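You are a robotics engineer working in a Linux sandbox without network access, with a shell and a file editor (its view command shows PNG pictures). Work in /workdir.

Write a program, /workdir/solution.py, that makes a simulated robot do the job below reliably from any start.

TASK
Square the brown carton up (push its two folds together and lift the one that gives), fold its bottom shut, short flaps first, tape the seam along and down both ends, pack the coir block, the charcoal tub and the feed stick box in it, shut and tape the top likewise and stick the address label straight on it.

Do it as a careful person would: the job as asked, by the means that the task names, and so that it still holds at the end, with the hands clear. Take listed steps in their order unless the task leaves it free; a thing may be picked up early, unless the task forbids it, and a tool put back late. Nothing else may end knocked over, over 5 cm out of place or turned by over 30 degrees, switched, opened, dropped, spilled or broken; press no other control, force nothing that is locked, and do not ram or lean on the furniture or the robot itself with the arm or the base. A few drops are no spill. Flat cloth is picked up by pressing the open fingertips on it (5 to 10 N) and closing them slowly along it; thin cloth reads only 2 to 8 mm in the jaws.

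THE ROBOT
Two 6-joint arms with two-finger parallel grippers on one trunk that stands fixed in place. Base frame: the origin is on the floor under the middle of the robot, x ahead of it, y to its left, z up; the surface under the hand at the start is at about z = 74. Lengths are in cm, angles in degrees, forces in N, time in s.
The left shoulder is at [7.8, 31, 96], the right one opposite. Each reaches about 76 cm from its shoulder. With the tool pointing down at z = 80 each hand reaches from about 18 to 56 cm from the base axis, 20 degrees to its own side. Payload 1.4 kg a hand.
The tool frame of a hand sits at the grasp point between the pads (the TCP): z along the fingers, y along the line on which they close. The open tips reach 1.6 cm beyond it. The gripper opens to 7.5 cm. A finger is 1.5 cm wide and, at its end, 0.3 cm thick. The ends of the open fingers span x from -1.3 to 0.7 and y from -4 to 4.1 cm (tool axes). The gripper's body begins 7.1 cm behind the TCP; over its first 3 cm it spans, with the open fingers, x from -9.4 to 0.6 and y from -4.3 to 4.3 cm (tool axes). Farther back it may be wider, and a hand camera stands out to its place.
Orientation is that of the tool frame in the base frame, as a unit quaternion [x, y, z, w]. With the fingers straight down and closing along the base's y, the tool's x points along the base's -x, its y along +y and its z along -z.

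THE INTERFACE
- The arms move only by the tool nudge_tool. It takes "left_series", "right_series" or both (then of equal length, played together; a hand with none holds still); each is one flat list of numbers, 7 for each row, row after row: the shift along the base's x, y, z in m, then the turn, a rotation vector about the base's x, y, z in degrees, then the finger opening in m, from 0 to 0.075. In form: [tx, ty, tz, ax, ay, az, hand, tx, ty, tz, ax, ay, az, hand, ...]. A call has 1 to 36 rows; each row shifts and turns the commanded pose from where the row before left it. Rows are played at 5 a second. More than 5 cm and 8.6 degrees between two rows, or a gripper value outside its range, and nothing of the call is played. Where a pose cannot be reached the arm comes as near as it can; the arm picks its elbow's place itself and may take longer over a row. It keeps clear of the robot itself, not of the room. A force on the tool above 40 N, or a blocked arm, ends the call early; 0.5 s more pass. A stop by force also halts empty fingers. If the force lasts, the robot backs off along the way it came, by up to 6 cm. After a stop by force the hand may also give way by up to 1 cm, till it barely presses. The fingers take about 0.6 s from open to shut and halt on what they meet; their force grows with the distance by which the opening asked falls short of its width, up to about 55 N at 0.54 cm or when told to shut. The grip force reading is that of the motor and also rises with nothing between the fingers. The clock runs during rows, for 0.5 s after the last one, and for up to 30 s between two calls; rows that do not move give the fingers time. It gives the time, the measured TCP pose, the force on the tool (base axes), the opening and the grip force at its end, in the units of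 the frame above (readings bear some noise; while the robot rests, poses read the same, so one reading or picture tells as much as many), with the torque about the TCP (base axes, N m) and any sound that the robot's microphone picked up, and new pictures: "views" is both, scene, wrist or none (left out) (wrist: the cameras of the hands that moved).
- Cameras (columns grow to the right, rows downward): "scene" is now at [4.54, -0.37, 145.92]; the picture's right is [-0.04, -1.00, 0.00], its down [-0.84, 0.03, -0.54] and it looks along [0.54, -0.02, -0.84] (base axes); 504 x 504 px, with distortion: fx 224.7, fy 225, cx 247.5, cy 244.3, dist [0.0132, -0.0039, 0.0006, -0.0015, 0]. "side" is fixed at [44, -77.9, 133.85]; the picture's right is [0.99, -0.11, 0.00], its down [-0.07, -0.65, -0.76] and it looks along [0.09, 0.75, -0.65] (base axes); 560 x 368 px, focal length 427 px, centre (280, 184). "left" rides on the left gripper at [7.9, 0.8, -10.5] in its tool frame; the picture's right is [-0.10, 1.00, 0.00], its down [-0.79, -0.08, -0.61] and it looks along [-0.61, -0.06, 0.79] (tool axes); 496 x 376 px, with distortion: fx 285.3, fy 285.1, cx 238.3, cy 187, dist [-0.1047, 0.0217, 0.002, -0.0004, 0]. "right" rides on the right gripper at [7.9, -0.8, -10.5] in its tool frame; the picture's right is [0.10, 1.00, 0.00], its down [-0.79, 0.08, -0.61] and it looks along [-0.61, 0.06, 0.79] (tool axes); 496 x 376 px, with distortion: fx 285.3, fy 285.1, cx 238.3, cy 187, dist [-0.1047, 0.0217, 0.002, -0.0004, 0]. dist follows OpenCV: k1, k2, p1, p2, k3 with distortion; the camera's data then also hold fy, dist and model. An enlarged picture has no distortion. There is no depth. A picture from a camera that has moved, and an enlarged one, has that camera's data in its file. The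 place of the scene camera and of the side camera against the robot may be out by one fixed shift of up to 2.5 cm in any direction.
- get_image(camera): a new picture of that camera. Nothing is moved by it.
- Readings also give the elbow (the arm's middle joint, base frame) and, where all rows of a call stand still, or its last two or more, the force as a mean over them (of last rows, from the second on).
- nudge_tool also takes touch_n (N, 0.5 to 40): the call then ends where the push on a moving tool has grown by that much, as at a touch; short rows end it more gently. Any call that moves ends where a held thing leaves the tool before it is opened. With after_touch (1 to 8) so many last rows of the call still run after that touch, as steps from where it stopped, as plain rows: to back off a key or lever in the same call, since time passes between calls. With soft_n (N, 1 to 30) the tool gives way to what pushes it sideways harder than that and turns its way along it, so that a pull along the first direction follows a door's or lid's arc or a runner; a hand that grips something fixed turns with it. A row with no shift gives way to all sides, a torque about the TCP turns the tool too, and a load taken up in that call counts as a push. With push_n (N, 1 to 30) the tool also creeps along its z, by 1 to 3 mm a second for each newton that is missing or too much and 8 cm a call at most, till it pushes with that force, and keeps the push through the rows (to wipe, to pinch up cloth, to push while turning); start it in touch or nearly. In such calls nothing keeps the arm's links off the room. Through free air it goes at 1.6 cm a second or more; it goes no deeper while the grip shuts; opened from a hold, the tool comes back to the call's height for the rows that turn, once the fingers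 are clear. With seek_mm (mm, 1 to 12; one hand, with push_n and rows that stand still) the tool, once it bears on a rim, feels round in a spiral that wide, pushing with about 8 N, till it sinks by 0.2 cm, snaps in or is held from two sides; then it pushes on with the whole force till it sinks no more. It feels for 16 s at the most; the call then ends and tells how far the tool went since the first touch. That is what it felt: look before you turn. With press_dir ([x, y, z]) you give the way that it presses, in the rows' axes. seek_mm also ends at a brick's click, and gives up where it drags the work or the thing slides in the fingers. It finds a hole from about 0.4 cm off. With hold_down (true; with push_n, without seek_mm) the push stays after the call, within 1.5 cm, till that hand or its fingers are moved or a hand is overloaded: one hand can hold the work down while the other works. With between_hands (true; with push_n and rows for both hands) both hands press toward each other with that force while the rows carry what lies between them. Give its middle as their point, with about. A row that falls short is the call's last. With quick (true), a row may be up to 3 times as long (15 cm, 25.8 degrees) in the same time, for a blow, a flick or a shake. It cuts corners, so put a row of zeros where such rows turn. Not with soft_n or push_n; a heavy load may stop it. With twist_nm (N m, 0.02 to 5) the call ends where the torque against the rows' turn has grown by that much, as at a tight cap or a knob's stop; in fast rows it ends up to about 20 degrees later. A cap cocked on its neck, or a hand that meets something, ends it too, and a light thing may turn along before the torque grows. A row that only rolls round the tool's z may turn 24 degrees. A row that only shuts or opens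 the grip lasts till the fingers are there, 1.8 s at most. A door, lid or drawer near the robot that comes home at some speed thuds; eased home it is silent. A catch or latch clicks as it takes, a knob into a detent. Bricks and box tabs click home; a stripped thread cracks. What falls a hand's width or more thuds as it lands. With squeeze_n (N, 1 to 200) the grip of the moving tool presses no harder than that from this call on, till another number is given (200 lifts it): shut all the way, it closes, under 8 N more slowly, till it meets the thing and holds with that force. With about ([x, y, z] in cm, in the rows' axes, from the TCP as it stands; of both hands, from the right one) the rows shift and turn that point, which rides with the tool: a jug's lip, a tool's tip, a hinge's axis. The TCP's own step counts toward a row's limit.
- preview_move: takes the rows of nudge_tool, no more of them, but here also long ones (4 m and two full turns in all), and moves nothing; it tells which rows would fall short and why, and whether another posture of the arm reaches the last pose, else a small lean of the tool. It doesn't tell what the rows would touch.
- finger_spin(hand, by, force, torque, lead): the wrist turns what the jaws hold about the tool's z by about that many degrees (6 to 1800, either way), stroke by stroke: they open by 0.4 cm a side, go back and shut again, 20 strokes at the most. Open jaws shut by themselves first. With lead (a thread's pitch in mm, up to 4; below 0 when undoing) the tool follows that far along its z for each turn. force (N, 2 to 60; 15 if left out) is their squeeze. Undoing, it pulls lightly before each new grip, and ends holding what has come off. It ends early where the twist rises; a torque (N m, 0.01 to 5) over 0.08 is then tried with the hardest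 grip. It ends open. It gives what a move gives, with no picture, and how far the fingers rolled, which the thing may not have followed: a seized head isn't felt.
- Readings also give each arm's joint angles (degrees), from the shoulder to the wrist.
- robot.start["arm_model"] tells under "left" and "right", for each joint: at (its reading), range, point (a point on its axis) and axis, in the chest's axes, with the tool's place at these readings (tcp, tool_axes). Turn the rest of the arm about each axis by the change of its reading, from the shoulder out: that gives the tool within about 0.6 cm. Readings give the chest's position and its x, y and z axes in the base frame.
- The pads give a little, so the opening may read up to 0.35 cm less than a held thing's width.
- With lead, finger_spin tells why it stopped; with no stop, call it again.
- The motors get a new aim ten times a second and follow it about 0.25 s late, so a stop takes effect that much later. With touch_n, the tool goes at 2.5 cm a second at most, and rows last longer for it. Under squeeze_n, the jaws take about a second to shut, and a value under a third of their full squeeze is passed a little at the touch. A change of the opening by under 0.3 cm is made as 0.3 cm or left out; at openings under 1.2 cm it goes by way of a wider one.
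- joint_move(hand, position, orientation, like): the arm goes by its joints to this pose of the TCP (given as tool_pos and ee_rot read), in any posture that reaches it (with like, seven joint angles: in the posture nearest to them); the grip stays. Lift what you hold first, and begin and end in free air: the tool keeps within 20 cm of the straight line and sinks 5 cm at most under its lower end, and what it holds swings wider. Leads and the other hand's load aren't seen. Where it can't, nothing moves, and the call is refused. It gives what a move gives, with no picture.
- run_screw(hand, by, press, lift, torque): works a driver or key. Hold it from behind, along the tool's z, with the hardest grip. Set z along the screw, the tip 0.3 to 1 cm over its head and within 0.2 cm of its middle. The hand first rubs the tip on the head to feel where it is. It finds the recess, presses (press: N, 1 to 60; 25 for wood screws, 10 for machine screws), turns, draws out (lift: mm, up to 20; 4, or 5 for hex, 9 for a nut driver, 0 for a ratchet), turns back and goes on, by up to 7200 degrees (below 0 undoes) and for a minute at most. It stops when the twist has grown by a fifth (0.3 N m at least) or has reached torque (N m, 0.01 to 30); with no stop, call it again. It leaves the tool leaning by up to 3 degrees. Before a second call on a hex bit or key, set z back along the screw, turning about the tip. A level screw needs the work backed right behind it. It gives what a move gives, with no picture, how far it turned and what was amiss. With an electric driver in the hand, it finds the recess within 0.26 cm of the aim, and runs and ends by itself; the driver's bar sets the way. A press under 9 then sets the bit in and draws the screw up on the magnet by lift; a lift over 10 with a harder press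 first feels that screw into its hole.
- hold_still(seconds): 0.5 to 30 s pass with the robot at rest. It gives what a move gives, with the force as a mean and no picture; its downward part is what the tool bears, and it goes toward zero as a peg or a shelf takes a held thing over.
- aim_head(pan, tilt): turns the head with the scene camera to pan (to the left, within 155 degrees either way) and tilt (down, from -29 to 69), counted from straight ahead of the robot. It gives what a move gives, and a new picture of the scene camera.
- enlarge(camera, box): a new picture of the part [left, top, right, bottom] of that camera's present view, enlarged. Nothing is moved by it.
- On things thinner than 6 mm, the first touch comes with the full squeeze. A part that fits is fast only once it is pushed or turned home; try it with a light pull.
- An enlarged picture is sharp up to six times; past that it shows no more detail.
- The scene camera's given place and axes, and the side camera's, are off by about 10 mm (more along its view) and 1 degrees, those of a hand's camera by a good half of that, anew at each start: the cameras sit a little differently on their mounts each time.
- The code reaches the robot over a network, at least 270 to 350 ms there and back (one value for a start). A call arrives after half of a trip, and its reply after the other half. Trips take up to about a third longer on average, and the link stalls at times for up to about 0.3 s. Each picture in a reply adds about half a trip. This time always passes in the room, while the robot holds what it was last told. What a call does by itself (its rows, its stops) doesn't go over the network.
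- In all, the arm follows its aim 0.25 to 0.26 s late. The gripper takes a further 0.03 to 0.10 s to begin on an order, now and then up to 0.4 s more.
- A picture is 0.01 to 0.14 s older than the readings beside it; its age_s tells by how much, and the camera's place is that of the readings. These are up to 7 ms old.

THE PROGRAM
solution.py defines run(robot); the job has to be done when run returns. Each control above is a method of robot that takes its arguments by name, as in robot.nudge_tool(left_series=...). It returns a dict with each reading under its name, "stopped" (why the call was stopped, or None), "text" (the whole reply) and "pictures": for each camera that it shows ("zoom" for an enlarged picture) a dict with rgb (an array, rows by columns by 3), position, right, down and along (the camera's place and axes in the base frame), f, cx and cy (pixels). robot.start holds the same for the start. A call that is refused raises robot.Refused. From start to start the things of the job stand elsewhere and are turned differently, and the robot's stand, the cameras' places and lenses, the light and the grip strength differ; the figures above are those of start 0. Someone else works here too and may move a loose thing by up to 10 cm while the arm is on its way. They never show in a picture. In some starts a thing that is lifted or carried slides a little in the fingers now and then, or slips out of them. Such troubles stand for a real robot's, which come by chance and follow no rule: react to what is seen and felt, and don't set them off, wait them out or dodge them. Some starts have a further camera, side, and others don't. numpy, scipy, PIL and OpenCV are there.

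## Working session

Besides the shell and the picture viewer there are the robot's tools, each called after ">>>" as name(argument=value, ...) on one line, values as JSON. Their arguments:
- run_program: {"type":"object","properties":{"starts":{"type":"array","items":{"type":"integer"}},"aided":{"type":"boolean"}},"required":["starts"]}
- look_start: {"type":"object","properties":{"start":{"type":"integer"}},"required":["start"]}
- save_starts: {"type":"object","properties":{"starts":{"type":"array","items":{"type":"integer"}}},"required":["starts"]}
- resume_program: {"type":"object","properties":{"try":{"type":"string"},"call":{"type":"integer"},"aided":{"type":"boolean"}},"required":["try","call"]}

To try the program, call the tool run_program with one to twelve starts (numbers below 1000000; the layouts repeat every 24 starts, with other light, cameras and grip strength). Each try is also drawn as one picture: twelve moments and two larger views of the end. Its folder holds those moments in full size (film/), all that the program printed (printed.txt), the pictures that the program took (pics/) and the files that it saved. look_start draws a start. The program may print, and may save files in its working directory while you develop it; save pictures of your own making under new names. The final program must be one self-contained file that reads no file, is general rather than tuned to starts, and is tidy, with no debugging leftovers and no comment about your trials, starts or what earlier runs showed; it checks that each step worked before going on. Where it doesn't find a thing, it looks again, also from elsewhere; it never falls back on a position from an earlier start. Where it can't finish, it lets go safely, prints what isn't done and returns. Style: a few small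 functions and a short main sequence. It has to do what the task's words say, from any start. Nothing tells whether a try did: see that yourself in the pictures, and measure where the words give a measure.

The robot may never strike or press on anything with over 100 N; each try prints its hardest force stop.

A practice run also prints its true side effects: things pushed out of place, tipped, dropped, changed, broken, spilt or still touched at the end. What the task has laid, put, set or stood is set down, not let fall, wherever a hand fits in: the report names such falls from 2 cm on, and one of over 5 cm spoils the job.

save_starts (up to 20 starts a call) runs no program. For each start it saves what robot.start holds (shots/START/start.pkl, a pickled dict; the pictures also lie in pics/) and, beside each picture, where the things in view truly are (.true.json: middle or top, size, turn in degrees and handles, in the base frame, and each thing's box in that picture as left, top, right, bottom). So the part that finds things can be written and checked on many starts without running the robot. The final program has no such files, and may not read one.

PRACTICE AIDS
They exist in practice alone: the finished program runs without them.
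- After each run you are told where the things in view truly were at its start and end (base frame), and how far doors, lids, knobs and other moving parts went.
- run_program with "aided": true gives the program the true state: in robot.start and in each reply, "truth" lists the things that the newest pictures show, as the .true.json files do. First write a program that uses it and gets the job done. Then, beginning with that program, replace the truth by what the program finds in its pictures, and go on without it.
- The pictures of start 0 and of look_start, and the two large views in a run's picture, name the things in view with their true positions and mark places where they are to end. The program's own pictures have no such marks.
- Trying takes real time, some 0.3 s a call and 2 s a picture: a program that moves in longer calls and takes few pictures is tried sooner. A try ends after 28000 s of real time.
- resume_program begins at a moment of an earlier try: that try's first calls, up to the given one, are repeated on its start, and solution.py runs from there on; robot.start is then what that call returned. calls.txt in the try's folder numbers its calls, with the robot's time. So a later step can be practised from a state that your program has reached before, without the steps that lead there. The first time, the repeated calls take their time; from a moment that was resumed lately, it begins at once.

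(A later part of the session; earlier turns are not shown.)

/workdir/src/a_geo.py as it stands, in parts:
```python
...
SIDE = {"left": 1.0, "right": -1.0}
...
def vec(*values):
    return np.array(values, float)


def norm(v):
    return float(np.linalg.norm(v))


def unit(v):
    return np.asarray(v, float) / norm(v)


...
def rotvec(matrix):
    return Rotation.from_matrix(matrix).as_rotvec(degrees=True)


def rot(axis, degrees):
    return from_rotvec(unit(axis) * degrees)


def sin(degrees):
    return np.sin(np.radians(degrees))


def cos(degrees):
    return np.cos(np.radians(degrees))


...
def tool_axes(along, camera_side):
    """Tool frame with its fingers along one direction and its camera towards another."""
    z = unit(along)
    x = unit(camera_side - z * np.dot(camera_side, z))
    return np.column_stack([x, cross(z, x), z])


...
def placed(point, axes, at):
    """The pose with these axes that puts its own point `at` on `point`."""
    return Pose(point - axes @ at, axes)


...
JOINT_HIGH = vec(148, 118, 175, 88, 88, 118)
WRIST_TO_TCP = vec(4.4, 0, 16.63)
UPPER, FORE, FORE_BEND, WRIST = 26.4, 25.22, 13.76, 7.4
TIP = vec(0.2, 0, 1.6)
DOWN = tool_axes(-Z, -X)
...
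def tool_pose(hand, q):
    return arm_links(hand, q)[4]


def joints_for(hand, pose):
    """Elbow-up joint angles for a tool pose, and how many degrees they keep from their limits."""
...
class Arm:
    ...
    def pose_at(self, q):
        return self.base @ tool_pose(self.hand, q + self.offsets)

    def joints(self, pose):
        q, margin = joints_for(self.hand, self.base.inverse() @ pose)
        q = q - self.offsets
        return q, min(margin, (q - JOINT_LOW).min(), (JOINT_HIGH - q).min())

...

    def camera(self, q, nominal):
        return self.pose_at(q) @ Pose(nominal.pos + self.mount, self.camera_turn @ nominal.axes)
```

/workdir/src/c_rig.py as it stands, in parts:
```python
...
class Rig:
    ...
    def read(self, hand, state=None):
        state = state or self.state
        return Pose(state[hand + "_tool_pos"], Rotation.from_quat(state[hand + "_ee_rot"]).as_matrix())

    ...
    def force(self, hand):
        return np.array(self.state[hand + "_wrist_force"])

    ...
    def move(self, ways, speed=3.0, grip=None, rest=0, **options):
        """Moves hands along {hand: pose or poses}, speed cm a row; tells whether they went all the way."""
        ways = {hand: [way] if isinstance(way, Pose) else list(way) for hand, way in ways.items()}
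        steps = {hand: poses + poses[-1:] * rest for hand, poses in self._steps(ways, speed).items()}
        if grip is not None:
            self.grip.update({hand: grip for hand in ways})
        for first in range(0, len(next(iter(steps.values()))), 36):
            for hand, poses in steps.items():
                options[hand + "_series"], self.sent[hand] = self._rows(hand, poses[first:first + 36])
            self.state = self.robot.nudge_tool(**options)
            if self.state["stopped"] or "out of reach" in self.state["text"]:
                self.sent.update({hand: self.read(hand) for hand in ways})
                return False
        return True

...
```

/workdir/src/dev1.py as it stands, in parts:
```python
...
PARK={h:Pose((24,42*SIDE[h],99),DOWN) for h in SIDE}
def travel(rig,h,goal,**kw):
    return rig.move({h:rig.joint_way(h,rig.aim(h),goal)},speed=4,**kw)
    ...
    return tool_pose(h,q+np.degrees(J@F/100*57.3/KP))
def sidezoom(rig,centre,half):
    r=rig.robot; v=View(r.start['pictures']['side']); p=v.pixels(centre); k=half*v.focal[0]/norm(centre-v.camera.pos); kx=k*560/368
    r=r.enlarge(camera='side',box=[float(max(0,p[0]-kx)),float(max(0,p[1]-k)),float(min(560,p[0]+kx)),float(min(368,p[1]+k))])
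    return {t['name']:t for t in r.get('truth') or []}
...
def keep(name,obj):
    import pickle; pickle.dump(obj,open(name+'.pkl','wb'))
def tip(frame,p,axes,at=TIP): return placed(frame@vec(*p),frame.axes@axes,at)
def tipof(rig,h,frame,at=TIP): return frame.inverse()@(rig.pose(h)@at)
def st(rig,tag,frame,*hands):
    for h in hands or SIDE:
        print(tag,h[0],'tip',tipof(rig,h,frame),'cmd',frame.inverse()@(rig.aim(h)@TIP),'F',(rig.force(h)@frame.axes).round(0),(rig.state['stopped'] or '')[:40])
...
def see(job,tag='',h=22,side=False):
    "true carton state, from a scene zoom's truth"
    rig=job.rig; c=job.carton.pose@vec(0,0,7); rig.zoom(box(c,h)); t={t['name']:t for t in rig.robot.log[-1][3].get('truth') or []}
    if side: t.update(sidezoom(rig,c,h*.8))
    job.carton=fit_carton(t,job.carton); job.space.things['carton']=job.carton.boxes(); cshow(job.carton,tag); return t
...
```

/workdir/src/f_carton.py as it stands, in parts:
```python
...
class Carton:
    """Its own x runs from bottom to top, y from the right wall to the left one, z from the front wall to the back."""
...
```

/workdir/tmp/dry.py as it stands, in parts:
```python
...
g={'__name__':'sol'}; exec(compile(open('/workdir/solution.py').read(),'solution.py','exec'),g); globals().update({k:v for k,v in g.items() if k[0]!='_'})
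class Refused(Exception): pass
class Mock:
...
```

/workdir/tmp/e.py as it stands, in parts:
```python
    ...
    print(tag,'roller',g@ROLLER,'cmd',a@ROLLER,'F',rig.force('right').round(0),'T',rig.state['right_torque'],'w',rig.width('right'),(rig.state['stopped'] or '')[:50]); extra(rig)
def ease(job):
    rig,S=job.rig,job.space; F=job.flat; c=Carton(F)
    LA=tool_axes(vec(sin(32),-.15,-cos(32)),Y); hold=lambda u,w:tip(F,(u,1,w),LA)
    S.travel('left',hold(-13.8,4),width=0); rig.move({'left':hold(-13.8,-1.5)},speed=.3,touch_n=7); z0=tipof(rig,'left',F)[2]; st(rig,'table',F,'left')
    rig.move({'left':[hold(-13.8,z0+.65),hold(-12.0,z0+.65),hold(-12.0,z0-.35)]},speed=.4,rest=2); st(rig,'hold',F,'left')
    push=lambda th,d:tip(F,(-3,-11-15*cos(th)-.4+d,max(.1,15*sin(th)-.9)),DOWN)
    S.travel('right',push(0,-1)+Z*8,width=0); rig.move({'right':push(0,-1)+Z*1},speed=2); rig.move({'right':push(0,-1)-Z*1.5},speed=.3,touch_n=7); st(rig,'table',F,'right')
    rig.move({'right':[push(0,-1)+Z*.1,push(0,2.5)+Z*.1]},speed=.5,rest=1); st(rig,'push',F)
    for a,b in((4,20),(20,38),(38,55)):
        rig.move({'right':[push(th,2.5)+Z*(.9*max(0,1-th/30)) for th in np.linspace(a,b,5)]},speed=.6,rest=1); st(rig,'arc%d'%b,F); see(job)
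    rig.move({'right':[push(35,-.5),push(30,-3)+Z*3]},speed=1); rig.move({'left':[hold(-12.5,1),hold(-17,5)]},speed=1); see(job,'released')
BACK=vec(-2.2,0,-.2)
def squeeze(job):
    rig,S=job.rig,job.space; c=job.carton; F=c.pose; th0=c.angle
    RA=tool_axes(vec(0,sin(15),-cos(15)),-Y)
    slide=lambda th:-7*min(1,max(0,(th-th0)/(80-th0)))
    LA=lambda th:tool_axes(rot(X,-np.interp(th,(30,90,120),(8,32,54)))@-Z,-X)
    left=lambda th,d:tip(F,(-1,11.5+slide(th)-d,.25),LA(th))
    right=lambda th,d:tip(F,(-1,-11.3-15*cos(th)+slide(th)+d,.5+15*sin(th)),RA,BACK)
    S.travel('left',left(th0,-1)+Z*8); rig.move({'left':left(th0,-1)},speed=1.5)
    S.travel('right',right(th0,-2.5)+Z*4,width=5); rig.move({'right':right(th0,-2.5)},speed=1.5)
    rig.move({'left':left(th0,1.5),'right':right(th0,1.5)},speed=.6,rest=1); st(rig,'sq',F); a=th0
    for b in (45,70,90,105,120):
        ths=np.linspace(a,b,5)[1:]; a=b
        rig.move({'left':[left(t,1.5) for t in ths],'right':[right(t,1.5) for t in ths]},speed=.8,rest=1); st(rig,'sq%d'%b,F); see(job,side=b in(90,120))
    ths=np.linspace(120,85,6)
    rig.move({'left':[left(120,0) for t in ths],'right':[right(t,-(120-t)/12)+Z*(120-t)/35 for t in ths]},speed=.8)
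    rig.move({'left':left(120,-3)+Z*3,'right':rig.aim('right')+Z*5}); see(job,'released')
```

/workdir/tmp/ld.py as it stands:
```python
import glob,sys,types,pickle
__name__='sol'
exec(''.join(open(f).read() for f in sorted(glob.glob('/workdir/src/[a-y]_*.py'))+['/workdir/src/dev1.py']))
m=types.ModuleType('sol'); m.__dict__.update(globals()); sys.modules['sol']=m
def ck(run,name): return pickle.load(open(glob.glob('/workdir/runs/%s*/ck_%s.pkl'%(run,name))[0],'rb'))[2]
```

View /workdir/tmp/a.png

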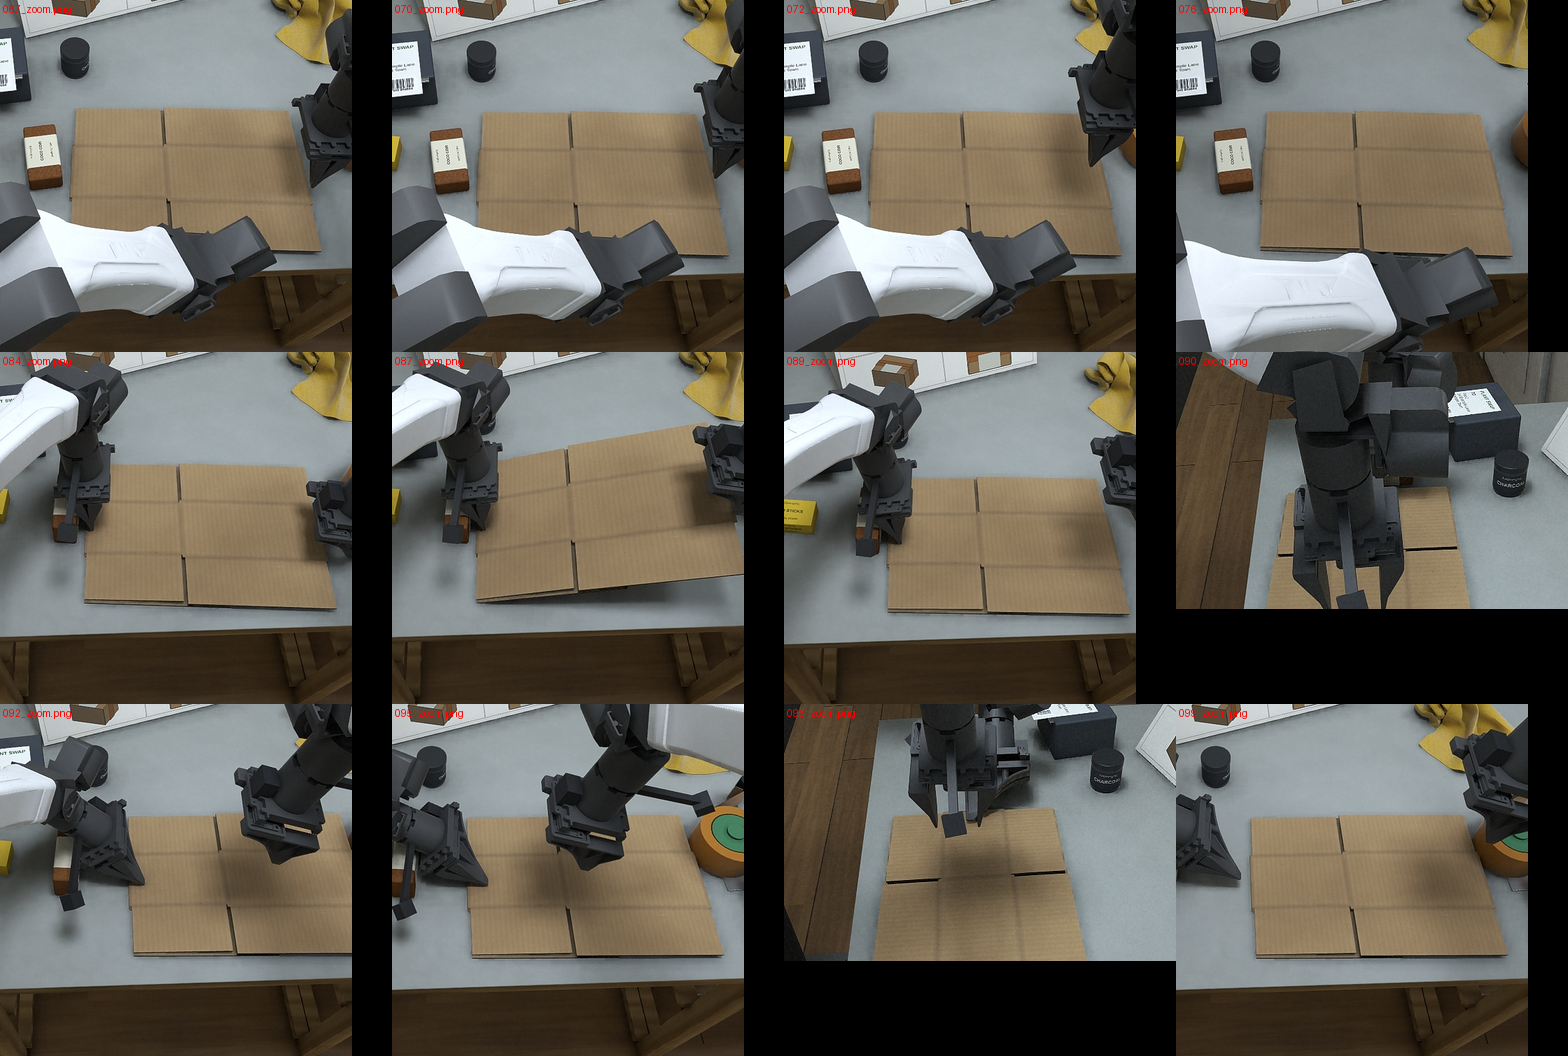

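```bash
cd /workdir && head -22 runs/028_start0/printed.txt; echo; grep -v carton runs/022_start0/printed.txt | head -40
```

```text
   start carton [ 45.19 -13.71  74.09] u [ 1.   -0.06  0.  ] v [0.06 1.   0.  ] ang 2.0  err 0.08
-- setup done, call 38, t 110
table l tip [-13.77   1.02   0.09] cmd [-13.77   1.02   0.09] F [-0. -3.  2.] stopped in row 16 (left hand): the force
hold l tip [-11.82   0.97   0.26] cmd [-12.     1.    -0.26] F [-4.  3.  8.] 
table r tip [ -3.06 -27.43   0.09] cmd [ -3.06 -27.43   0.09] F [-0.  1.  2.] stopped in row 7 (right hand): the force
push l tip [-11.7    1.22   0.43] cmd [-12.     1.    -0.26] F [-0.  1.  1.] 
push r tip [ -2.67 -25.4    0.08] cmd [ -3.  -23.9   0.2] F [ 1. -4.  2.] 
arc20 l tip [-11.7    1.26   0.42] cmd [-12.     1.    -0.26] F [-1.  0.  2.] 
arc20 r tip [ -3.09 -23.2    4.31] cmd [ -3.   -23.     4.53] F [-0. -1. -1.] 
    carton [ 45.92 -11.92  74.09] u [ 1.   -0.06  0.  ] v [0.06 1.   0.  ] ang 2.0  err 0.08
arc38 l tip [-11.7    1.26   0.42] cmd [-12.     1.    -0.26] F [-0. -0.  2.] 
arc38 r tip [ -3.   -21.03   8.1 ] cmd [ -3.   -20.72   8.33] F [-0. -0. -2.] 
    carton [ 45.92 -11.92  74.09] u [ 1.   -0.06  0.  ] v [0.06 1.   0.  ] ang 2.0  err 0.08
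arc55 l tip [-11.69   1.25   0.41] cmd [-12.     1.    -0.26] F [-0.  1.  2.] 
arc55 r tip [ -2.99 -17.59  11.12] cmd [ -3.   -17.5   11.39] F [ 0. -1. -2.] 
    carton [ 45.92 -11.92  74.09] u [ 1.   -0.06  0.  ] v [0.06 1.   0.  ] ang 2.0  err 0.08
   released carton [ 46.   -11.92  74.08] u [ 1.   -0.07  0.  ] v [0.07 1.   0.  ] ang 2.0  err 0.08
-- ease done, call 54, t 152
sq l tip [-0.78  9.93  0.88] cmd [-1.   10.    0.25] F [-2.  1.  1.] 
sq r tip [ -1.36 -29.91  -0.33] cmd [ -1.   -26.64  -1.34] F [-5. -9. 27.] 
  !! call 60 ["left hand out of reach, approached as far as the arm can: row 1 (row 1: the arm can't take that pose from this posture; short by 0.4 cm and 0.0 degrees)"] [[33.5, 83.9, 0.0, 16.1, 76.2, 82.2, 27.9], [-13.6, 40.1, 0.0, 103.9, 36.6, 85.1, -99.1]]
sq45 l tip [-0.78  9.93  0.88] cmd [-0.78  9.93  0.88] F [-1. -0.  1.] 

press l tip [-12.32   2.06   0.23] cmd [-12.1    2.    -0.33] F [-4.  1. 11.] 
-- crack done, call 40, t 124
th12 r tip [ -3.12 -25.25   2.67] cmd [ -4.   -23.67   2.62] F [-1. -4. -1.] 
    Fb=-0 Kb=0 Lb=0 Rb=-0 Kt=0 Lt=0 Kw=170 Lw=10 Rw=10 [45.6, -13.0, 74.2] y-92.0 t0
th30 r tip [ -3.09 -24.01   6.54] cmd [ -4.   -22.99   6.7 ] F [-1. -2. -2.] 
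    Fb=0 Kb=0 Lb=0 Rb=-0 Kt=0 Lt=0 Kw=155 Lw=25 Rw=25 [45.6, -12.9, 74.4] y-92.0 t1
th60 r tip [ -2.07 -20.2   10.85] cmd [ -4.   -17.5   11.69] F [  6. -11.  -0.] 
    Fb=3 Kb=7 Lb=-0 Rb=-3 Kt=0 Lt=0 Kw=137 Lw=43 Rw=43 [46.2, -11.9, 74.6] y-89.0 t3
th90 r tip [ -4.01 -10.31  13.28] cmd [ -4.  -10.   13.2] F [ 2.  0. -0.] 
    Fb=1 Kb=1 Lb=-0 Rb=-0 Ft=1 Kt=0 Lt=-0 Kw=167 Lw=13 Rw=13 [46.5, -2.0, 74.2] y-89.0 t0
   free Fb=1 Kb=1 Lb=-0 Rb=-0 Ft=1 Kt=0 Kw=167 Lw=13 Rw=13 [46.5, -2.0, 74.2] y-89.0 t0
   later Fb=1 Kb=1 Lb=-0 Rb=-0 Ft=1 Kt=0 Kw=167 Lw=13 Rw=13 [46.5, -2.0, 74.2] y-89.0 t0
-- lift done, call 53, t 143
```

```bash
cd /workdir && cat >> tmp/e.py <<'E'
def stiff(job):
    rig,S=job.rig,job.space; D=[]
    rec=lambda h:D.append((h,rig.sent[h],rig.read(h),rig.force(h),np.array(rig.state[h+'_torque'])))
    for h,p in(('right',vec(62,-30,74)),('left',vec(36,8,74))):
        for ax in(DOWN,tool_axes(vec(.6,0,-1),-X),tool_axes(vec(.3,-.6*SIDE[h],-1),-X)):
            P=placed(p,ax,TIP)
            if rig.arms[h].joints(P+Z*4)[1]<3: print('skip'); continue
            S.travel(h,P+Z*4,width=0,rest=2); rec(h); rig.move({h:P+Z*.3},speed=1,rest=2); rec(h)
            for d in((0,0,-.5),(0,0,-1),(1.5,0,-1),(-1.5,0,-1),(0,1.5,-1),(0,-1.5,-1)):
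                rig.move({h:P+vec(*d)},speed=1,rest=3); rec(h)
            rig.move({h:P+Z*4},rest=2); rec(h)
        S.travel(h,PARK[h])
    keep('stiff',D)
E
./m stiff 028 setup
```

```text
-- stiff done, call 76, t 163
resume 028_start0 call 38
```

>>> resume_program(try="028_start0", call=38)

```text
start 0: the program ran to its end; ended at 194 s after 38 calls; force stops 8, the hardest at 53 N; side effects: none; picture: runs/029_start0/film.png
truly, at the start (base frame, cm): coir block middle [48.6, 3.6, 75.8], turned 7.0 degrees; brown carton inside top [40.8, -13.5, 81.8], turned -93.0 degrees; charcoal tub middle [68.4, -2.0, 76.8], turned -6.0 degrees; feed stick box middle [50.8, 15.9, 75.5], turned -97.0 degrees; address label middle [62.9, 12.0, 81.5], turned -83.0 degrees; brown carton back bottom flap middle [35.5, -28.2, 75.1], turned to 0.0 degrees (shut 90.0, open 0.0); brown carton front bottom flap middle [36.3, -13.2, 74.2], turned to 0.0 degrees (shut 90.0, open 0.0); brown carton right bottom flap middle [35.7, -31.7, 74.4], turned to -0.0 degrees (shut 90.0, open 0.0); brown carton left bottom flap middle [36.9, -9.7, 74.8], turned to 0.0 degrees (shut 90.0, open 0.0); brown carton back wall middle [44.4, -28.7, 75.1], turned to 178.0 degrees (shut 90.0, open 0.0); brown carton right wall middle [44.1, -32.2, 74.4], turned to 2.0 degrees (shut 90.0, open 0.0); brown carton left wall middle [45.4, -10.2, 74.8], turned to 2.0 degrees (shut 90.0, open 0.0); brown carton back top flap middle [53.2, -29.2, 75.1], turned to 0.0 degrees (shut 90.0, open 0.0); brown carton front top flap middle [54.1, -14.2, 74.2], turned to 0.0 degrees (shut 90.0, open 0.0); brown carton left top flap middle [53.9, -10.7, 74.8], turned to 0.0 degrees (shut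 90.0, open 0.0); green tape gun middle [46.9, -49.0, 76.9], turned 5.0 degrees
truly, at the end (base frame, cm): brown carton middle [45.2, -13.7, 74.2], turned -93.0 degrees; coir block middle [48.6, 3.6, 75.8], turned 7.0 degrees; brown carton inside top [40.8, -13.5, 81.8], turned -93.0 degrees; charcoal tub middle [68.4, -2.0, 76.8], turned -6.0 degrees; feed stick box middle [50.8, 15.9, 75.5], turned -97.0 degrees; address label middle [62.9, 12.0, 81.5], turned -83.0 degrees; brown carton right bottom flap middle [35.7, -31.7, 74.4], turned to -0.0 degrees (shut 90.0, open 0.0); brown carton back bottom flap middle [35.5, -28.2, 75.1], turned to 0.0 degrees (shut 90.0, open 0.0); brown carton right wall middle [44.1, -32.2, 74.4], turned to 2.0 degrees (shut 90.0, open 0.0); brown carton back wall middle [44.4, -28.7, 75.1], turned to 178.0 degrees (shut 90.0, open 0.0); green tape gun middle [46.9, -49.0, 76.9], turned 5.0 degrees; brown carton back top flap middle [53.2, -29.2, 75.1], turned to 0.0 degrees (shut 90.0, open 0.0); brown carton front bottom flap middle [36.3, -13.2, 74.2], turned to 0.0 degrees (shut 90.0, open 0.0); brown carton left bottom flap middle [36.9, -9.7, 74.8], turned to 0.0 degrees (shut 90.0, open 0.0)
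truly, parts that move: brown carton back bottom flap turns from 90 (shut) to 0 (open) degrees: 0 at the start, 0 to 0 on the way, 0 at the end; brown carton front bottom flap turns from 90 (shut) to 0 (open) degrees: 0 at the start, 0 to 0 on the way, 0 at the end; brown carton right bottom flap turns from 90 (shut) to 0 (open) degrees: -0 at the start, -0 to -0 on the way, -0 at the end; brown carton left bottom flap turns from 90 (shut) to 0 (open) degrees: 0 at the start, 0 to 0 on the way, 0 at the end; brown carton back wall turns from 90 (shut) to 0 (open) degrees: 178 at the start, 178 to 178 on the way, 178 at the end; brown carton right wall turns from 90 (shut) to 0 (open) degrees: 2 at the start, 2 to 2 on the way, 2 at the end; brown carton left wall turns from 90 (shut) to 0 (open) degrees: 2 at the start, 2 to 2 on the way, 2 at the end; brown carton back top flap turns from 90 (shut) to 0 (open) degrees: 0 at the start, 0 to 0 on the way, 0 at the end
skip
skip
  !! call 62 ['stops so far: 1, the hardest at 45 N', 'stopped in row 3 (left hand): the force on the tool passed its limit at 45 N (the readings are from after the stop); the commanded pose is now the measured one'] [[41.3, 30.4, 0.0, 124.4, 3.4, 107.7, 34.3]]
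  !! call 64 ['stops so far: 2, the hardest at 45 N', 'stopped in row 3 (left hand): the force on the tool passed its limit at 43 N (the readings are from after the stop); the commanded pose is now the measured one'] [[41.9, 28.7, 0.0, 129.7, -4.6, 109.2, 35.5]]
  !! call 65 ['stops so far: 3, the hardest at 45 N', 'stopped in row 4 (left hand): the force on the tool passed its limit at 45 N (the readings are from after the stop); the commanded pose is now the measured one'] [[43.8, 30.8, 0.0, 124.7, 2.7, 113.2, 35.6]]
  !! call 69 ['stops so far: 4, the hardest at 45 N', 'stopped in row 3 (left hand): the force on the tool passed its limit at 42 N (the readings are from after the stop); the commanded pose is now the measured one'] [[21.2, 32.8, 0.0, 130.3, -8.8, 64.2, 29.7]]
  !! call 70 ['stops so far: 5, the hardest at 47 N', 'stopped in row 3 (left hand): the force on the tool passed its limit at 47 N (the readings are from after the stop); the commanded pose is now the measured one'] [[21.3, 33.0, 0.0, 129.8, -7.8, 64.1, 29.8]]
  !! call 71 ['stops so far: 6, the hardest at 48 N', 'stopped in row 4 (left hand): the force on the tool passed its limit at 48 N (the readings are from after the stop); the commanded pose is now the measured one'] [[20.7, 34.3, 0.0, 127.2, -3.7, 62.1, 29.8]]
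  !! call 72 ['stops so far: 7, the hardest at 48 N', 'stopped in row 3 (left hand): the force on the tool passed its limit at 47 N (the readings are from after the stop); the commanded pose is now the measured one'] [[22.1, 32.1, 0.0, 132.1, -10.9, 64.6, 30.3]]
  !! call 74 ['stops so far: 8, the hardest at 53 N', 'stopped in row 3 (left hand): the force on the tool passed its limit at 53 N (the readings are from after the stop); the commanded pose is now the measured one'] [[21.3, 33.5, 0.0, 129.8, -7.1, 61.8, 30.3]]
-- stiff done, call 76, t 193
```

```bash
cd /workdir && cat > tmp/t.py <<'E'
exec(open('/workdir/tmp/ld.py').read())
D=pickle.load(open('runs/029_start0/stiff.pkl','rb')); A=[];B=[]
for h,c,m,F,Tq in D:
    q=joints_for(h,m)[0]; dq=np.radians(joints_for(h,c)[0]-q); tau=[]
    for e in np.eye(6):
        p=tool_pose(h,q+e*.01); tau.append((p.pos-m.pos)/100/np.radians(.01)@F+rotvec(p.axes@m.axes.T)/.01@Tq)
    A.append(dq);B.append(-np.array(tau))
A=np.array(A);B=np.array(B)
for j in range(6):
    k=np.polyfit(A[:,j],B[:,j],1); print(j,k,'res',np.std(B[:,j]-np.polyval(k,A[:,j])).round(2),'range',B[:,j].min().round(1),B[:,j].max().round(1))
print('free dq deg'); print(np.degrees(A[[i for i in range(len(A)) if i%9 in(0,1,8)]]))
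E
python3 tmp/t.py
```

```text
0 [154.08  -0.23] res 0.71 range -2.2 1.8
1 [227.32   2.22] res 1.79 range -0.8 10.2
2 [63.9   0.85] res 1.11 range -0.8 4.5
3 [16.12 -0.11] res 0.38 range -1.5 1.2
4 [16.27 -0.01] res 0.16 range -1.6 0.8
5 [10.55 -0.01] res 0.07 range -0.3 0.4
free dq deg
[[-0.05 -0.39  0.75 -0.43  0.17 -0.14]
 [ 0.02 -0.11  0.56 -0.64  0.1  -0.05]
 [ 0.03 -0.05 -0.1  -0.03  0.24  0.04]
 [ 0.19  0.37 -0.26  0.05 -0.11 -0.06]
 [ 0.03  0.04  0.11 -0.09 -0.17 -0.1 ]
 [ 0.41 -0.29  0.65 -0.32  0.09  0.39]
 [ 0.17 -0.13  0.38 -0.5  -0.32  0.08]
 [ 0.37 -0.22  0.45 -0.47 -0.15  0.35]
 [ 0.05 -0.85 -0.74  1.23 -0.37  0.34]
 [-0.23 -0.92 -0.06  0.24 -0.74 -0.22]
 [-0.44 -0.36 -0.5   0.1  -1.63 -0.33]
 [-0.03  0.09 -0.63  1.66  0.42 -0.03]]
```

```bash
cd /workdir && cat >> tmp/t.py <<'E'
ok=abs(A).sum(1)>1e-4
for j in range(6):
    k=np.polyfit(A[ok,j],B[ok,j],1); print(j,k,'res',np.std(B[ok,j]-np.polyval(k,A[ok,j])).round(2))
print(np.hstack([np.degrees(A[ok,:5]),B[ok,:5]]).round(1))
E
python3 tmp/t.py | tail -n +20
```

```text
0 [153.71  -0.22] res 0.67
1 [235.52   2.01] res 1.83
2 [60.29  0.92] res 1.22
3 [16.36 -0.09] res 0.42
4 [16.34  0.  ] res 0.13
5 [10.57 -0.01] res 0.06
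[[-0.  -0.4  0.7 -0.4  0.2 -0.1  0.8  0.4  0.   0. ]
 [ 0.  -0.1  0.6 -0.6  0.1 -0.4  0.1 -0.7 -0.6  0.1]
 [ 0.1  0.4  1.1 -1.9  0.1 -0.5  5.   1.3 -0.6  0.1]
 [ 0.   1.1  0.7 -2.1  0.1 -0.5  8.5  3.8  0.3  0.1]
 [-0.1  1.7  0.2 -5.3  0.1  0.3 10.2  2.9 -1.3 -0.1]
 [-0.   0.9 -0.1  2.6  0.  -0.2  5.   3.3  1.2  0. ]
 [ 0.3  1.4 -0.1 -1.3 -2.2  1.8  6.9  1.7 -0.9 -0.7]
 [-0.4  1.2  0.6 -2.   2.3 -2.2  6.3  1.7 -0.8  0.8]
 [ 0.  -0.1 -0.1 -0.   0.2  0.4 -0.8 -0.6 -0.2 -0.1]
 [ 0.2  0.4 -0.3  0.1 -0.1  0.1 -0.2 -0.7 -0.6 -0. ]
 [ 0.   0.   0.1 -0.1 -0.2 -0.2 -0.1 -0.8 -0.7  0.1]
 [ 0.   0.5  0.  -0.5 -0.2  0.3  2.9  1.2 -0.4 -0.2]
 [-0.   1.   0.2 -1.3 -0.4  0.   5.2  1.6 -1.2 -0.2]
 [ 0.2  0.7  0.3 -3.8 -1.8  1.   3.9  0.7 -1.5 -0.7]
 [-0.4  0.7  1.2 -0.   0.6 -2.1  7.3  4.5  0.2  0.4]
 [ 0.4  0.8  0.7 -0.2 -2.7  1.   4.8  2.3 -0.4 -0.7]
 [ 0.   1.   0.2 -3.   2.5 -2.   4.8  1.3 -1.4  0.6]
 [ 0.4 -0.3  0.6 -0.3  0.1  0.1 -0.2  0.2  0.3 -0. ]
 [ 0.2 -0.1  0.4 -0.5 -0.3 -0.   0.4  1.   0.6 -0. ]
 [ 0.4 -0.2  0.5 -0.5 -0.2 -0.3  0.6  0.5  0.1  0.2]
 [ 0.6  0.7  0.6 -1.7  0.8  0.9  6.6  1.7 -0.3  0.2]
 [ 0.4  1.1  0.7 -2.7  0.7  1.2  8.3  1.5 -0.8  0.3]
 [ 0.2  0.4  0.2  1.6  2.9  0.9  7.8  1.8 -0.2  0.6]
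 [ 0.  -0.8 -0.7  1.2 -0.4  0.5  0.1  0.7  0.5 -0.2]
 [-0.2 -0.9 -0.1  0.2 -0.7 -0.2 -0.1 -0.6 -0.3  0. ]
 [-0.4 -0.4 -0.5  0.1 -1.6 -1.3  3.4  1.1  0.1 -0.3]
 [-0.1  0.1  0.  -0.2 -5.7  0.2  4.3  0.8 -0.1 -1.6]
 [-0.   0.1 -0.6  1.7  0.4 -0.1 -0.1  0.4  0.3  0.1]]
```

```bash
cd /workdir && python3 - <<'E'
s=open('src/a_geo.py').read()
s=s.replace('''WRIST_TO_TCP =''','''STIFFNESS = vec(160, 260, 170, 16, 16, 10.5)  # N m per radian
WRIST_TO_TCP =''')
s=s.replace('''    def camera(self, q''','''    def pressing(self, pose, force, at=TIP):
        """The pose to aim at so that the soft joints hold the tool at `pose`, its point `at` pushing with force."""
        q = self.joints(pose)[0]
        levers = np.array([self.pose_at(q + step) @ at - self.pose_at(q) @ at for step in 0.01 * np.eye(6)])
        return self.pose_at(q + np.degrees(np.degrees(levers @ force) / STIFFNESS))

    def camera(self, q''')
open('src/a_geo.py','w').write(s)
s=open('src/dev1.py').read()
a=s.index('KP=vec'); b=s.index('def sidezoom'); open('src/dev1.py','w').write(s[:a]+s[b:])
s=open('tmp/e.py').read()
s=s[:s.index('def ease')]+'''
def ease(job):
    rig,S=job.rig,job.space; F=job.flat; c=Carton(F); L,R=rig.arms['left'],rig.arms['right']
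    LA=tool_axes(vec(sin(32),-.15,-cos(32)),Y); hold=lambda u,w:tip(F,(u,0,w),LA)
    S.travel('left',hold(-13.8,4),width=0); rig.move({'left':hold(-13.8,-1.5)},speed=.3,touch_n=7); z0=tipof(rig,'left',F)[2]; st(rig,'table',F,'left')
    H=lambda f:L.pressing(hold(-12.0,z0+.3),F.axes@vec(0,-f,-16))
    rig.move({'left':[hold(-13.8,z0+.65),hold(-12.0,z0+.65),hold(-12.0,z0+.2),H(0)]},speed=.4,rest=2); st(rig,'hold',F,'left')
    RA=tool_axes(vec(0,sin(20),-cos(20)),-X)
    at=lambda th,d:tip(F,(-3,-11-15*cos(th)-.2+d,max(.15,15*sin(th)-.3)),RA)
    push=lambda th,f:R.pressing(at(th,0),F.axes@vec(0,f,2*(th>3)))
    S.travel('right',at(0,-1)+Z*8,width=0); rig.move({'right':at(0,-1)+Z*1},speed=2); rig.move({'right':at(0,-1)-Z*1.5},speed=.3,touch_n=7); st(rig,'table',F,'right')
    rig.move({'right':[at(0,-1),push(0,7)],'left':[H(0),H(3)]},speed=.5,rest=1); st(rig,'push',F)
    for a,b in((4,20),(20,38),(38,55)):
        rig.move({'right':[push(th,7) for th in np.linspace(a,b,5)]},speed=.6,rest=1); st(rig,'arc%d'%b,F); see(job)
    rig.move({'right':[at(35,0),at(22,0),at(20,-2.5)+Z*3],'left':[H(2),H(0),H(0)]},speed=1); rig.move({'left':[hold(-12,.5),hold(-13.5,2),hold(-17,5)]},speed=1); see(job,'released')
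    assert job.carton.angle>8
BACK=vec(-2.2,0,-.2)
def squeeze(job):
    rig,S=job.rig,job.space; c=job.carton; F=c.pose; th0=c.angle; L,R=rig.arms['left'],rig.arms['right']
    RA=tool_axes(vec(0,sin(15),-cos(15)),-Y)
    slide=lambda th:-7*min(1,max(0,(th-th0)/(80-th0)))
    LA=lambda th:tool_axes(vec(.2,0,0)+rot(X,-np.interp(th,(30,90,120),(15,32,54)))@-Z,-X)
    diag=lambda th:F.axes@unit(vec(0,22+15*cos(th),-15*sin(th)))
    left=lambda th,f,d=0:L.pressing(tip(F,(-1,11.4+slide(th)-d,.05),LA(th)),F.axes@vec(0,-f*norm(diag(th)[:2]),-f/3))
    right=lambda th,f,d=0:R.pressing(tip(F,(-1,-11.3-15*cos(th)+slide(th)+d,.5+15*sin(th)),RA,BACK),f*diag(th),BACK)
    S.travel('left',left(th0,0,-1)+Z*8); rig.move({'left':left(th0,0,-1)},speed=1.5)
    S.travel('right',right(th0,0,-2.5)+Z*4,width=5); rig.move({'right':right(th0,0,-2.5)},speed=1.5)
    rig.move({'left':left(th0,6),'right':right(th0,6)},speed=.6,rest=1); st(rig,'sq',F); a=th0
    for b in (45,70,90,105,120):
        ths=np.linspace(a,b,5)[1:]; a=b
        rig.move({'left':[left(t,6) for t in ths],'right':[right(t,6) for t in ths]},speed=.8,rest=1); st(rig,'sq%d'%b,F); see(job,side=b in(90,120))
    ths=np.linspace(120,90,6)
    rig.move({'left':[left(120,(t-90)/6) for t in ths],'right':[right(t,(t-90)/6) for t in ths]},speed=.8)
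    rig.move({'left':left(120,0,-3)+Z*3,'right':right(85,0,-2)+Z*5}); see(job,'released')
'''
open('tmp/e.py','w').write(s)
E
sed -i 's/    assert job.carton.angle>8/    assert job.carton.angle>8 or DRY/' tmp/e.py; echo "DRY=False" >> src/dev1.py; sed -i "s/^class Refused/g['DRY']=True\nclass Refused/" tmp/dry.py; ./m ease,squeeze 028 setup
```

```text
-- ease done, call 54, t 143
-- squeeze done, call 74, t 168
resume 028_start0 call 38
```

>>> resume_program(try="028_start0", call=38, aided=true)

```text
start 0: the program ran to its end; ended at 156 s after 16 calls; force stops 0; side effects: none; picture: runs/030_start0/film.png
truly, at the start (base frame, cm): coir block middle [48.6, 3.6, 75.8], turned 7.0 degrees; brown carton inside top [40.8, -13.5, 81.8], turned -93.0 degrees; charcoal tub middle [68.4, -2.0, 76.8], turned -6.0 degrees; feed stick box middle [50.8, 15.9, 75.5], turned -97.0 degrees; address label middle [62.9, 12.0, 81.5], turned -83.0 degrees; brown carton back bottom flap middle [35.5, -28.2, 75.1], turned to 0.0 degrees (shut 90.0, open 0.0); brown carton front bottom flap middle [36.3, -13.2, 74.2], turned to 0.0 degrees (shut 90.0, open 0.0); brown carton right bottom flap middle [35.7, -31.7, 74.4], turned to -0.0 degrees (shut 90.0, open 0.0); brown carton left bottom flap middle [36.9, -9.7, 74.8], turned to 0.0 degrees (shut 90.0, open 0.0); brown carton back wall middle [44.4, -28.7, 75.1], turned to 178.0 degrees (shut 90.0, open 0.0); brown carton right wall middle [44.1, -32.2, 74.4], turned to 2.0 degrees (shut 90.0, open 0.0); brown carton left wall middle [45.4, -10.2, 74.8], turned to 2.0 degrees (shut 90.0, open 0.0); brown carton back top flap middle [53.2, -29.2, 75.1], turned to 0.0 degrees (shut 90.0, open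 0.0); brown carton front top flap middle [54.1, -14.2, 74.2], turned to 0.0 degrees (shut 90.0, open 0.0); brown carton left top flap middle [53.9, -10.7, 74.8], turned to 0.0 degrees (shut 90.0, open 0.0); green tape gun middle [46.9, -49.0, 76.9], turned 5.0 degrees
truly, at the end (base frame, cm): brown carton middle [47.1, -10.2, 74.2], turned -96.0 degrees; coir block middle [48.7, 4.0, 75.8], turned 2.0 degrees; brown carton inside top [42.7, -9.8, 81.8], turned -96.0 degrees; charcoal tub middle [68.4, -2.0, 76.8], turned -6.0 degrees; feed stick box middle [50.8, 15.9, 75.5], turned -97.0 degrees; address label middle [62.9, 12.0, 81.5], turned -83.0 degrees; green tape gun middle [47.0, -48.9, 76.9], turned 4.0 degrees; brown carton front bottom flap middle [38.3, -9.3, 74.2], turned to 0.0 degrees (shut 90.0, open 0.0); brown carton back bottom flap middle [36.7, -24.3, 75.1], turned to 0.4 degrees (shut 90.0, open 0.0); brown carton left bottom flap middle [39.0, -5.9, 74.8], turned to -0.0 degrees (shut 90.0, open 0.0); brown carton right wall middle [45.2, -28.7, 74.4], turned to 2.0 degrees (shut 90.0, open 0.0); brown carton right bottom flap middle [36.8, -27.8, 74.4], turned to -0.0 degrees (shut 90.0, open 0.0); brown carton back wall middle [45.6, -25.2, 75.1], turned to 178.0 degrees (shut 90.0, open 0.0); brown carton left wall middle [47.4, -6.8, 74.8], turned to 2.0 degrees (shut 90.0, open 0.0); brown carton back top flap middle [54.4, -26.1, 75.1], turned to 0.4 degrees (shut 90.0, open 0.0); brown carton front top flap middle [55.9, -11.1, 74.2], turned to 0.0 degrees (shut 90.0, open 0.0)
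truly, parts that move: brown carton back bottom flap turns from 90 (shut) to 0 (open) degrees: 0 at the start, 0 to 0.4 on the way, 0.4 at the end; brown carton front bottom flap turns from 90 (shut) to 0 (open) degrees: 0 at the start, 0 to 0 on the way, 0 at the end; brown carton right bottom flap turns from 90 (shut) to 0 (open) degrees: -0 at the start, -0 to -0 on the way, -0 at the end; brown carton left bottom flap turns from 90 (shut) to 0 (open) degrees: 0 at the start, -0.2 to 0.1 on the way, -0 at the end; brown carton back wall turns from 90 (shut) to 0 (open) degrees: 178 at the start, 178 to 178 on the way, 178 at the end; brown carton right wall turns from 90 (shut) to 0 (open) degrees: 2 at the start, 2 to 2 on the way, 2 at the end; brown carton left wall turns from 90 (shut) to 0 (open) degrees: 2 at the start, 2 to 2 on the way, 2 at the end; brown carton back top flap turns from 90 (shut) to 0 (open) degrees: 0 at the start, 0 to 0.4 on the way, 0.4 at the end
table l tip [-13.81  -0.07   0.09] cmd [-13.81  -0.07   0.09] F [-1. -0.  2.] stopped in row 16 (left hand): the force
hold l tip [-12.28   0.26  -0.11] cmd [-14.55   1.76  -2.67] F [-3. -2. 20.] 
table r tip [ -3.13 -27.07   1.1 ] cmd [ -3.13 -27.07   1.1 ] F [3. 0. 2.] stopped in row 4 (right hand): the force
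push l tip [-12.22  -0.82   0.17] cmd [-14.54   0.33  -2.43] F [-1.  2.  1.] 
push r tip [ -3.36 -24.49   0.62] cmd [ -3.48 -24.02   0.71] F [-4.  1.  2.] 
arc20 l tip [-12.18  -0.9    0.18] cmd [-14.54   0.33  -2.43] F [-1.  2.  1.] 
arc20 r tip [ -3.47 -23.54   5.38] cmd [ -3.5  -23.02   5.61] F [ 1. -1. -1.] 
    carton [ 46.35 -11.64  75.5 ] u [ 1.   -0.09  0.  ] v [ 0.09  0.99 -0.13] ang 2.0  err 0.06
arc38 l tip [-12.18  -0.9    0.18] cmd [-14.54   0.33  -2.43] F [-0.  2.  1.] 
arc38 r tip [ -3.36 -21.15   9.46] cmd [ -3.43 -20.81   9.72] F [ 6. -1. -1.] 
    carton [ 46.66 -10.18  74.08] u [ 1.   -0.09  0.  ] v [0.09 1.   0.  ] ang 2.0  err 0.09
arc55 l tip [-12.18  -0.91   0.17] cmd [-14.54   0.33  -2.43] F [-1.  1.  1.] 
arc55 r tip [ -3.33 -18.02  12.53] cmd [ -3.36 -17.66  12.77] F [ 2. -1. -1.] 
    carton [ 46.66 -10.18  74.08] u [ 1.   -0.09  0.  ] v [0.09 1.   0.  ] ang 2.0  err 0.09
   released carton [ 47.08 -10.25  74.08] u [ 0.99 -0.1   0.  ] v [0.1  0.99 0.  ] ang 2.0  err 0.09
Traceback (most recent call last):
  File "solution.py", line 908, in run
    step(job); job.rig.robot=None
    ~~~~^^^^^
  File "solution.py", line 862, in ease
    assert job.carton.angle>8 or DRY
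           ^^^^^^^^^^^^^^^^^^^^^^^^^
AssertionError
```

```bash
cd /workdir && python3 - <<'E'
s=open('src/c_rig.py').read()
s=s.replace('''                self.sent.update({hand: self.read(hand) for hand in ways})''','''                self.sent.update({hand: self.read(hand) for hand in (SIDE if self.state["stopped"] else ways)})''')
open('src/c_rig.py','w').write(s)
s=open('tmp/e.py').read()
a=s.index("    S.travel('left',hold(-13.8,4)"); b=s.index("    RA=tool_axes(vec(0,sin(20)"); c=s.index("    rig.move({'right':[at(0,-1),push(0,7)]")
s=s[:a]+s[b:c].replace('sin(20),-cos(20)','sin(8),-cos(8)')+s[a:b]+s[c:]
s=s.replace("def ease(job):\n","def ease(job):\n")
open('tmp/e.py','w').write(s)
E
./m ease,squeeze 028 setup
```

```text
-- ease done, call 54, t 142
-- squeeze done, call 74, t 168
resume 028_start0 call 38
```

>>> resume_program(try="028_start0", call=38, aided=true)

```text
start 0: the program ran to its end; ended at 193 s after 36 calls; force stops 4, the hardest at 52 N; side effects: none; picture: runs/031_start0/film.png
truly, at the start (base frame, cm): coir block middle [48.6, 3.6, 75.8], turned 7.0 degrees; brown carton inside top [40.8, -13.5, 81.8], turned -93.0 degrees; charcoal tub middle [68.4, -2.0, 76.8], turned -6.0 degrees; feed stick box middle [50.8, 15.9, 75.5], turned -97.0 degrees; address label middle [62.9, 12.0, 81.5], turned -83.0 degrees; brown carton back bottom flap middle [35.5, -28.2, 75.1], turned to 0.0 degrees (shut 90.0, open 0.0); brown carton front bottom flap middle [36.3, -13.2, 74.2], turned to 0.0 degrees (shut 90.0, open 0.0); brown carton right bottom flap middle [35.7, -31.7, 74.4], turned to -0.0 degrees (shut 90.0, open 0.0); brown carton left bottom flap middle [36.9, -9.7, 74.8], turned to 0.0 degrees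 (shut 90.0, open 0.0); brown carton back wall middle [44.4, -28.7, 75.1], turned to 178.0 degrees (shut 90.0, open 0.0); brown carton right wall middle [44.1, -32.2, 74.4], turned to 2.0 degrees (shut 90.0, open 0.0); brown carton left wall middle [45.4, -10.2, 74.8], turned to 2.0 degrees (shut 90.0, open 0.0); brown carton back top flap middle [53.2, -29.2, 75.1], turned to 0.0 degrees (shut 90.0, open 0.0); brown carton front top flap middle [54.1, -14.2, 74.2], turned to 0.0 degrees (shut 90.0, open 0.0); brown carton left top flap middle [53.9, -10.7, 74.8], turned to 0.0 degrees (shut 90.0, open 0.0); green tape gun middle [46.9, -49.0, 76.9], turned 5.0 degrees
truly, at the end (base frame, cm): brown carton middle [44.6, -18.4, 74.2], turned -97.0 degrees; coir block middle [48.6, 3.6, 75.8], turned 6.0 degrees; brown carton inside top [40.2, -17.8, 81.8], turned -97.0 degrees; charcoal tub middle [68.4, -2.0, 76.8], turned -6.0 degrees; feed stick box middle [50.8, 15.9, 75.5], turned -97.0 degrees; address label middle [62.9, 12.0, 81.5], turned -83.0 degrees; brown carton left wall middle [45.3, -13.0, 79.3], turned to 40.0 degrees (shut 90.0, open 0.0); brown carton left bottom flap middle [36.8, -12.0, 79.3], turned to 0.1 degrees (shut 90.0, open 0.0); brown carton back wall middle [43.3, -29.8, 84.2], turned to 140.0 degrees (shut 90.0, open 0.0); brown carton left top flap middle [53.7, -14.0, 79.3], turned to 0.0 degrees (shut 90.0, open 0.0); brown carton back top flap middle [52.2, -30.8, 84.2], turned to 0.0 degrees (shut 90.0, open 0.0); brown carton right wall middle [42.7, -35.1, 79.1], turned to 40.0 degrees (shut 90.0, open 0.0); brown carton back bottom flap middle [34.5, -28.7, 84.2], turned to 0.0 degrees (shut 90.0, open 0.0); brown carton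 front bottom flap middle [35.8, -17.3, 74.2], turned to 0.9 degrees (shut 90.0, open 0.0); brown carton right top flap middle [51.2, -36.1, 79.0], turned to -0.0 degrees (shut 90.0, open 0.0); brown carton front top flap middle [53.5, -19.4, 74.2], turned to 0.8 degrees (shut 90.0, open 0.0)
truly, parts that move: brown carton back bottom flap turns from 90 (shut) to 0 (open) degrees: 0 at the start, 0 to 0 on the way, 0 at the end; brown carton front bottom flap turns from 90 (shut) to 0 (open) degrees: 0 at the start, -0.1 to 0.9 on the way, 0.9 at the end; brown carton right bottom flap turns from 90 (shut) to 0 (open) degrees: -0 at the start, -0 to -0 on the way, -0 at the end; brown carton left bottom flap turns from 90 (shut) to 0 (open) degrees: 0 at the start, 0 to 0.1 on the way, 0.1 at the end; brown carton back wall turns from 90 (shut) to 0 (open) degrees: 178 at the start, 81 to 178 on the way, 140 at the end; brown carton right wall turns from 90 (shut) to 0 (open) degrees: 2 at the start, 2 to 99 on the way, 40 at the end; brown carton left wall turns from 90 (shut) to 0 (open) degrees: 2 at the start, 2 to 99 on the way, 40 at the end; brown carton back top flap turns from 90 (shut) to 0 (open) degrees: 0 at the start, 0 to 0 on the way, 0 at the end
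.24 -23.36  11.7 ] cmd [ -1.3  -22.66  12.01] F [ 2. -3. -0.] 
    carton [ 45.36 -15.84  74.7 ] u [ 1.   -0.05  0.  ] v [ 0.05  1.   -0.05] ang 51.3  err 0.09
  !! call 64 ['stops so far: 1, the hardest at 42 N', 'stopped in row 3 (left hand): the force on the tool passed its limit at 42 N (the readings are from after the stop); the commanded pose is now the measured one'] [[36.0, 58.2, 0.0, 71.2, 31.3, 80.7, 33.8], [-9.9, 26.2, 0.0, 93.8, 61.5, 76.9, -99.0]]
sq90 l tip [-1.44  8.71 -0.02] cmd [-1.44  8.71 -0.02] F [0. 2. 4.] stopped in row 3 (left hand): the force 
sq90 r tip [ -1.09 -23.03  12.33] cmd [ -1.09 -23.03  12.33] F [ 0. -3.  1.] stopped in row 3 (left hand): the force 
    carton [ 45.33 -16.19  74.67] u [ 1.   -0.05  0.  ] v [ 0.05  1.   -0.05] ang 54.4  err 0.08
  !! call 67 ['stops so far: 2, the hardest at 46 N', 'stopped in row 7 (left hand): the force on the tool passed its limit at 46 N (the readings are from after the stop); the commanded pose is now the measured one'] [[34.0, 57.2, 0.0, 75.1, 26.6, 74.9, 34.9], [-5.5, 24.6, 0.0, 94.9, 60.6, 76.2, -94.4]]
sq105 l tip [-1.51  8.68  0.03] cmd [-1.51  8.68  0.03] F [3. 4. 5.] stopped in row 7 (left hand): the force 
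sq105 r tip [ -1.14 -20.01  12.87] cmd [ -1.14 -20.01  12.87] F [-1. -2.  2.] stopped in row 7 (left hand): the force 
    carton [ 45.28 -16.17  74.2 ] u [ 1.   -0.06 -0.01] v [ 0.06  1.   -0.01] ang 70.3  err 0.08
  !! call 69 ['stops so far: 3, the hardest at 52 N', 'stopped in row 7 (left hand): the force on the tool passed its limit at 52 N (the readings are from after the stop); the commanded pose is now the measured one'] [[31.2, 56.5, 0.0, 82.4, 14.6, 64.6, 37.8], [-1.0, 24.2, 0.0, 96.0, 58.7, 77.3, -89.2]]
sq120 l tip [-1.52  8.07 -0.03] cmd [-1.52  8.07 -0.03] F [-0.  4.  4.] stopped in row 7 (left hand): the force 
sq120 r tip [ -1.29 -17.47  12.57] cmd [ -1.29 -17.47  12.57] F [ 1. -1. -2.] stopped in row 7 (left hand): the force 
    carton [ 45.37 -16.53  74.22] u [ 1.   -0.06  0.  ] v [0.06 1.   0.  ] ang 84.6  err 0.08
  !! call 72 ['stops so far: 4, the hardest at 52 N', 'stopped in row 6 (left hand): the force on the tool passed its limit at 40 N (the readings are from after the stop); the commanded pose is now the measured one'] [[30.1, 56.1, 0.0, 86.6, 6.4, 60.4, 38.8], [2.7, 24.5, 0.0, 97.3, 55.4, 76.2, -85.9]]
   released carton [ 44.65 -18.36  74.05] u [ 0.99 -0.12  0.  ] v [ 0.12  0.99 -0.  ] ang 40.0 fb=1 ft=1 err 0.08
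-- squeeze done, call 74, t 192
```

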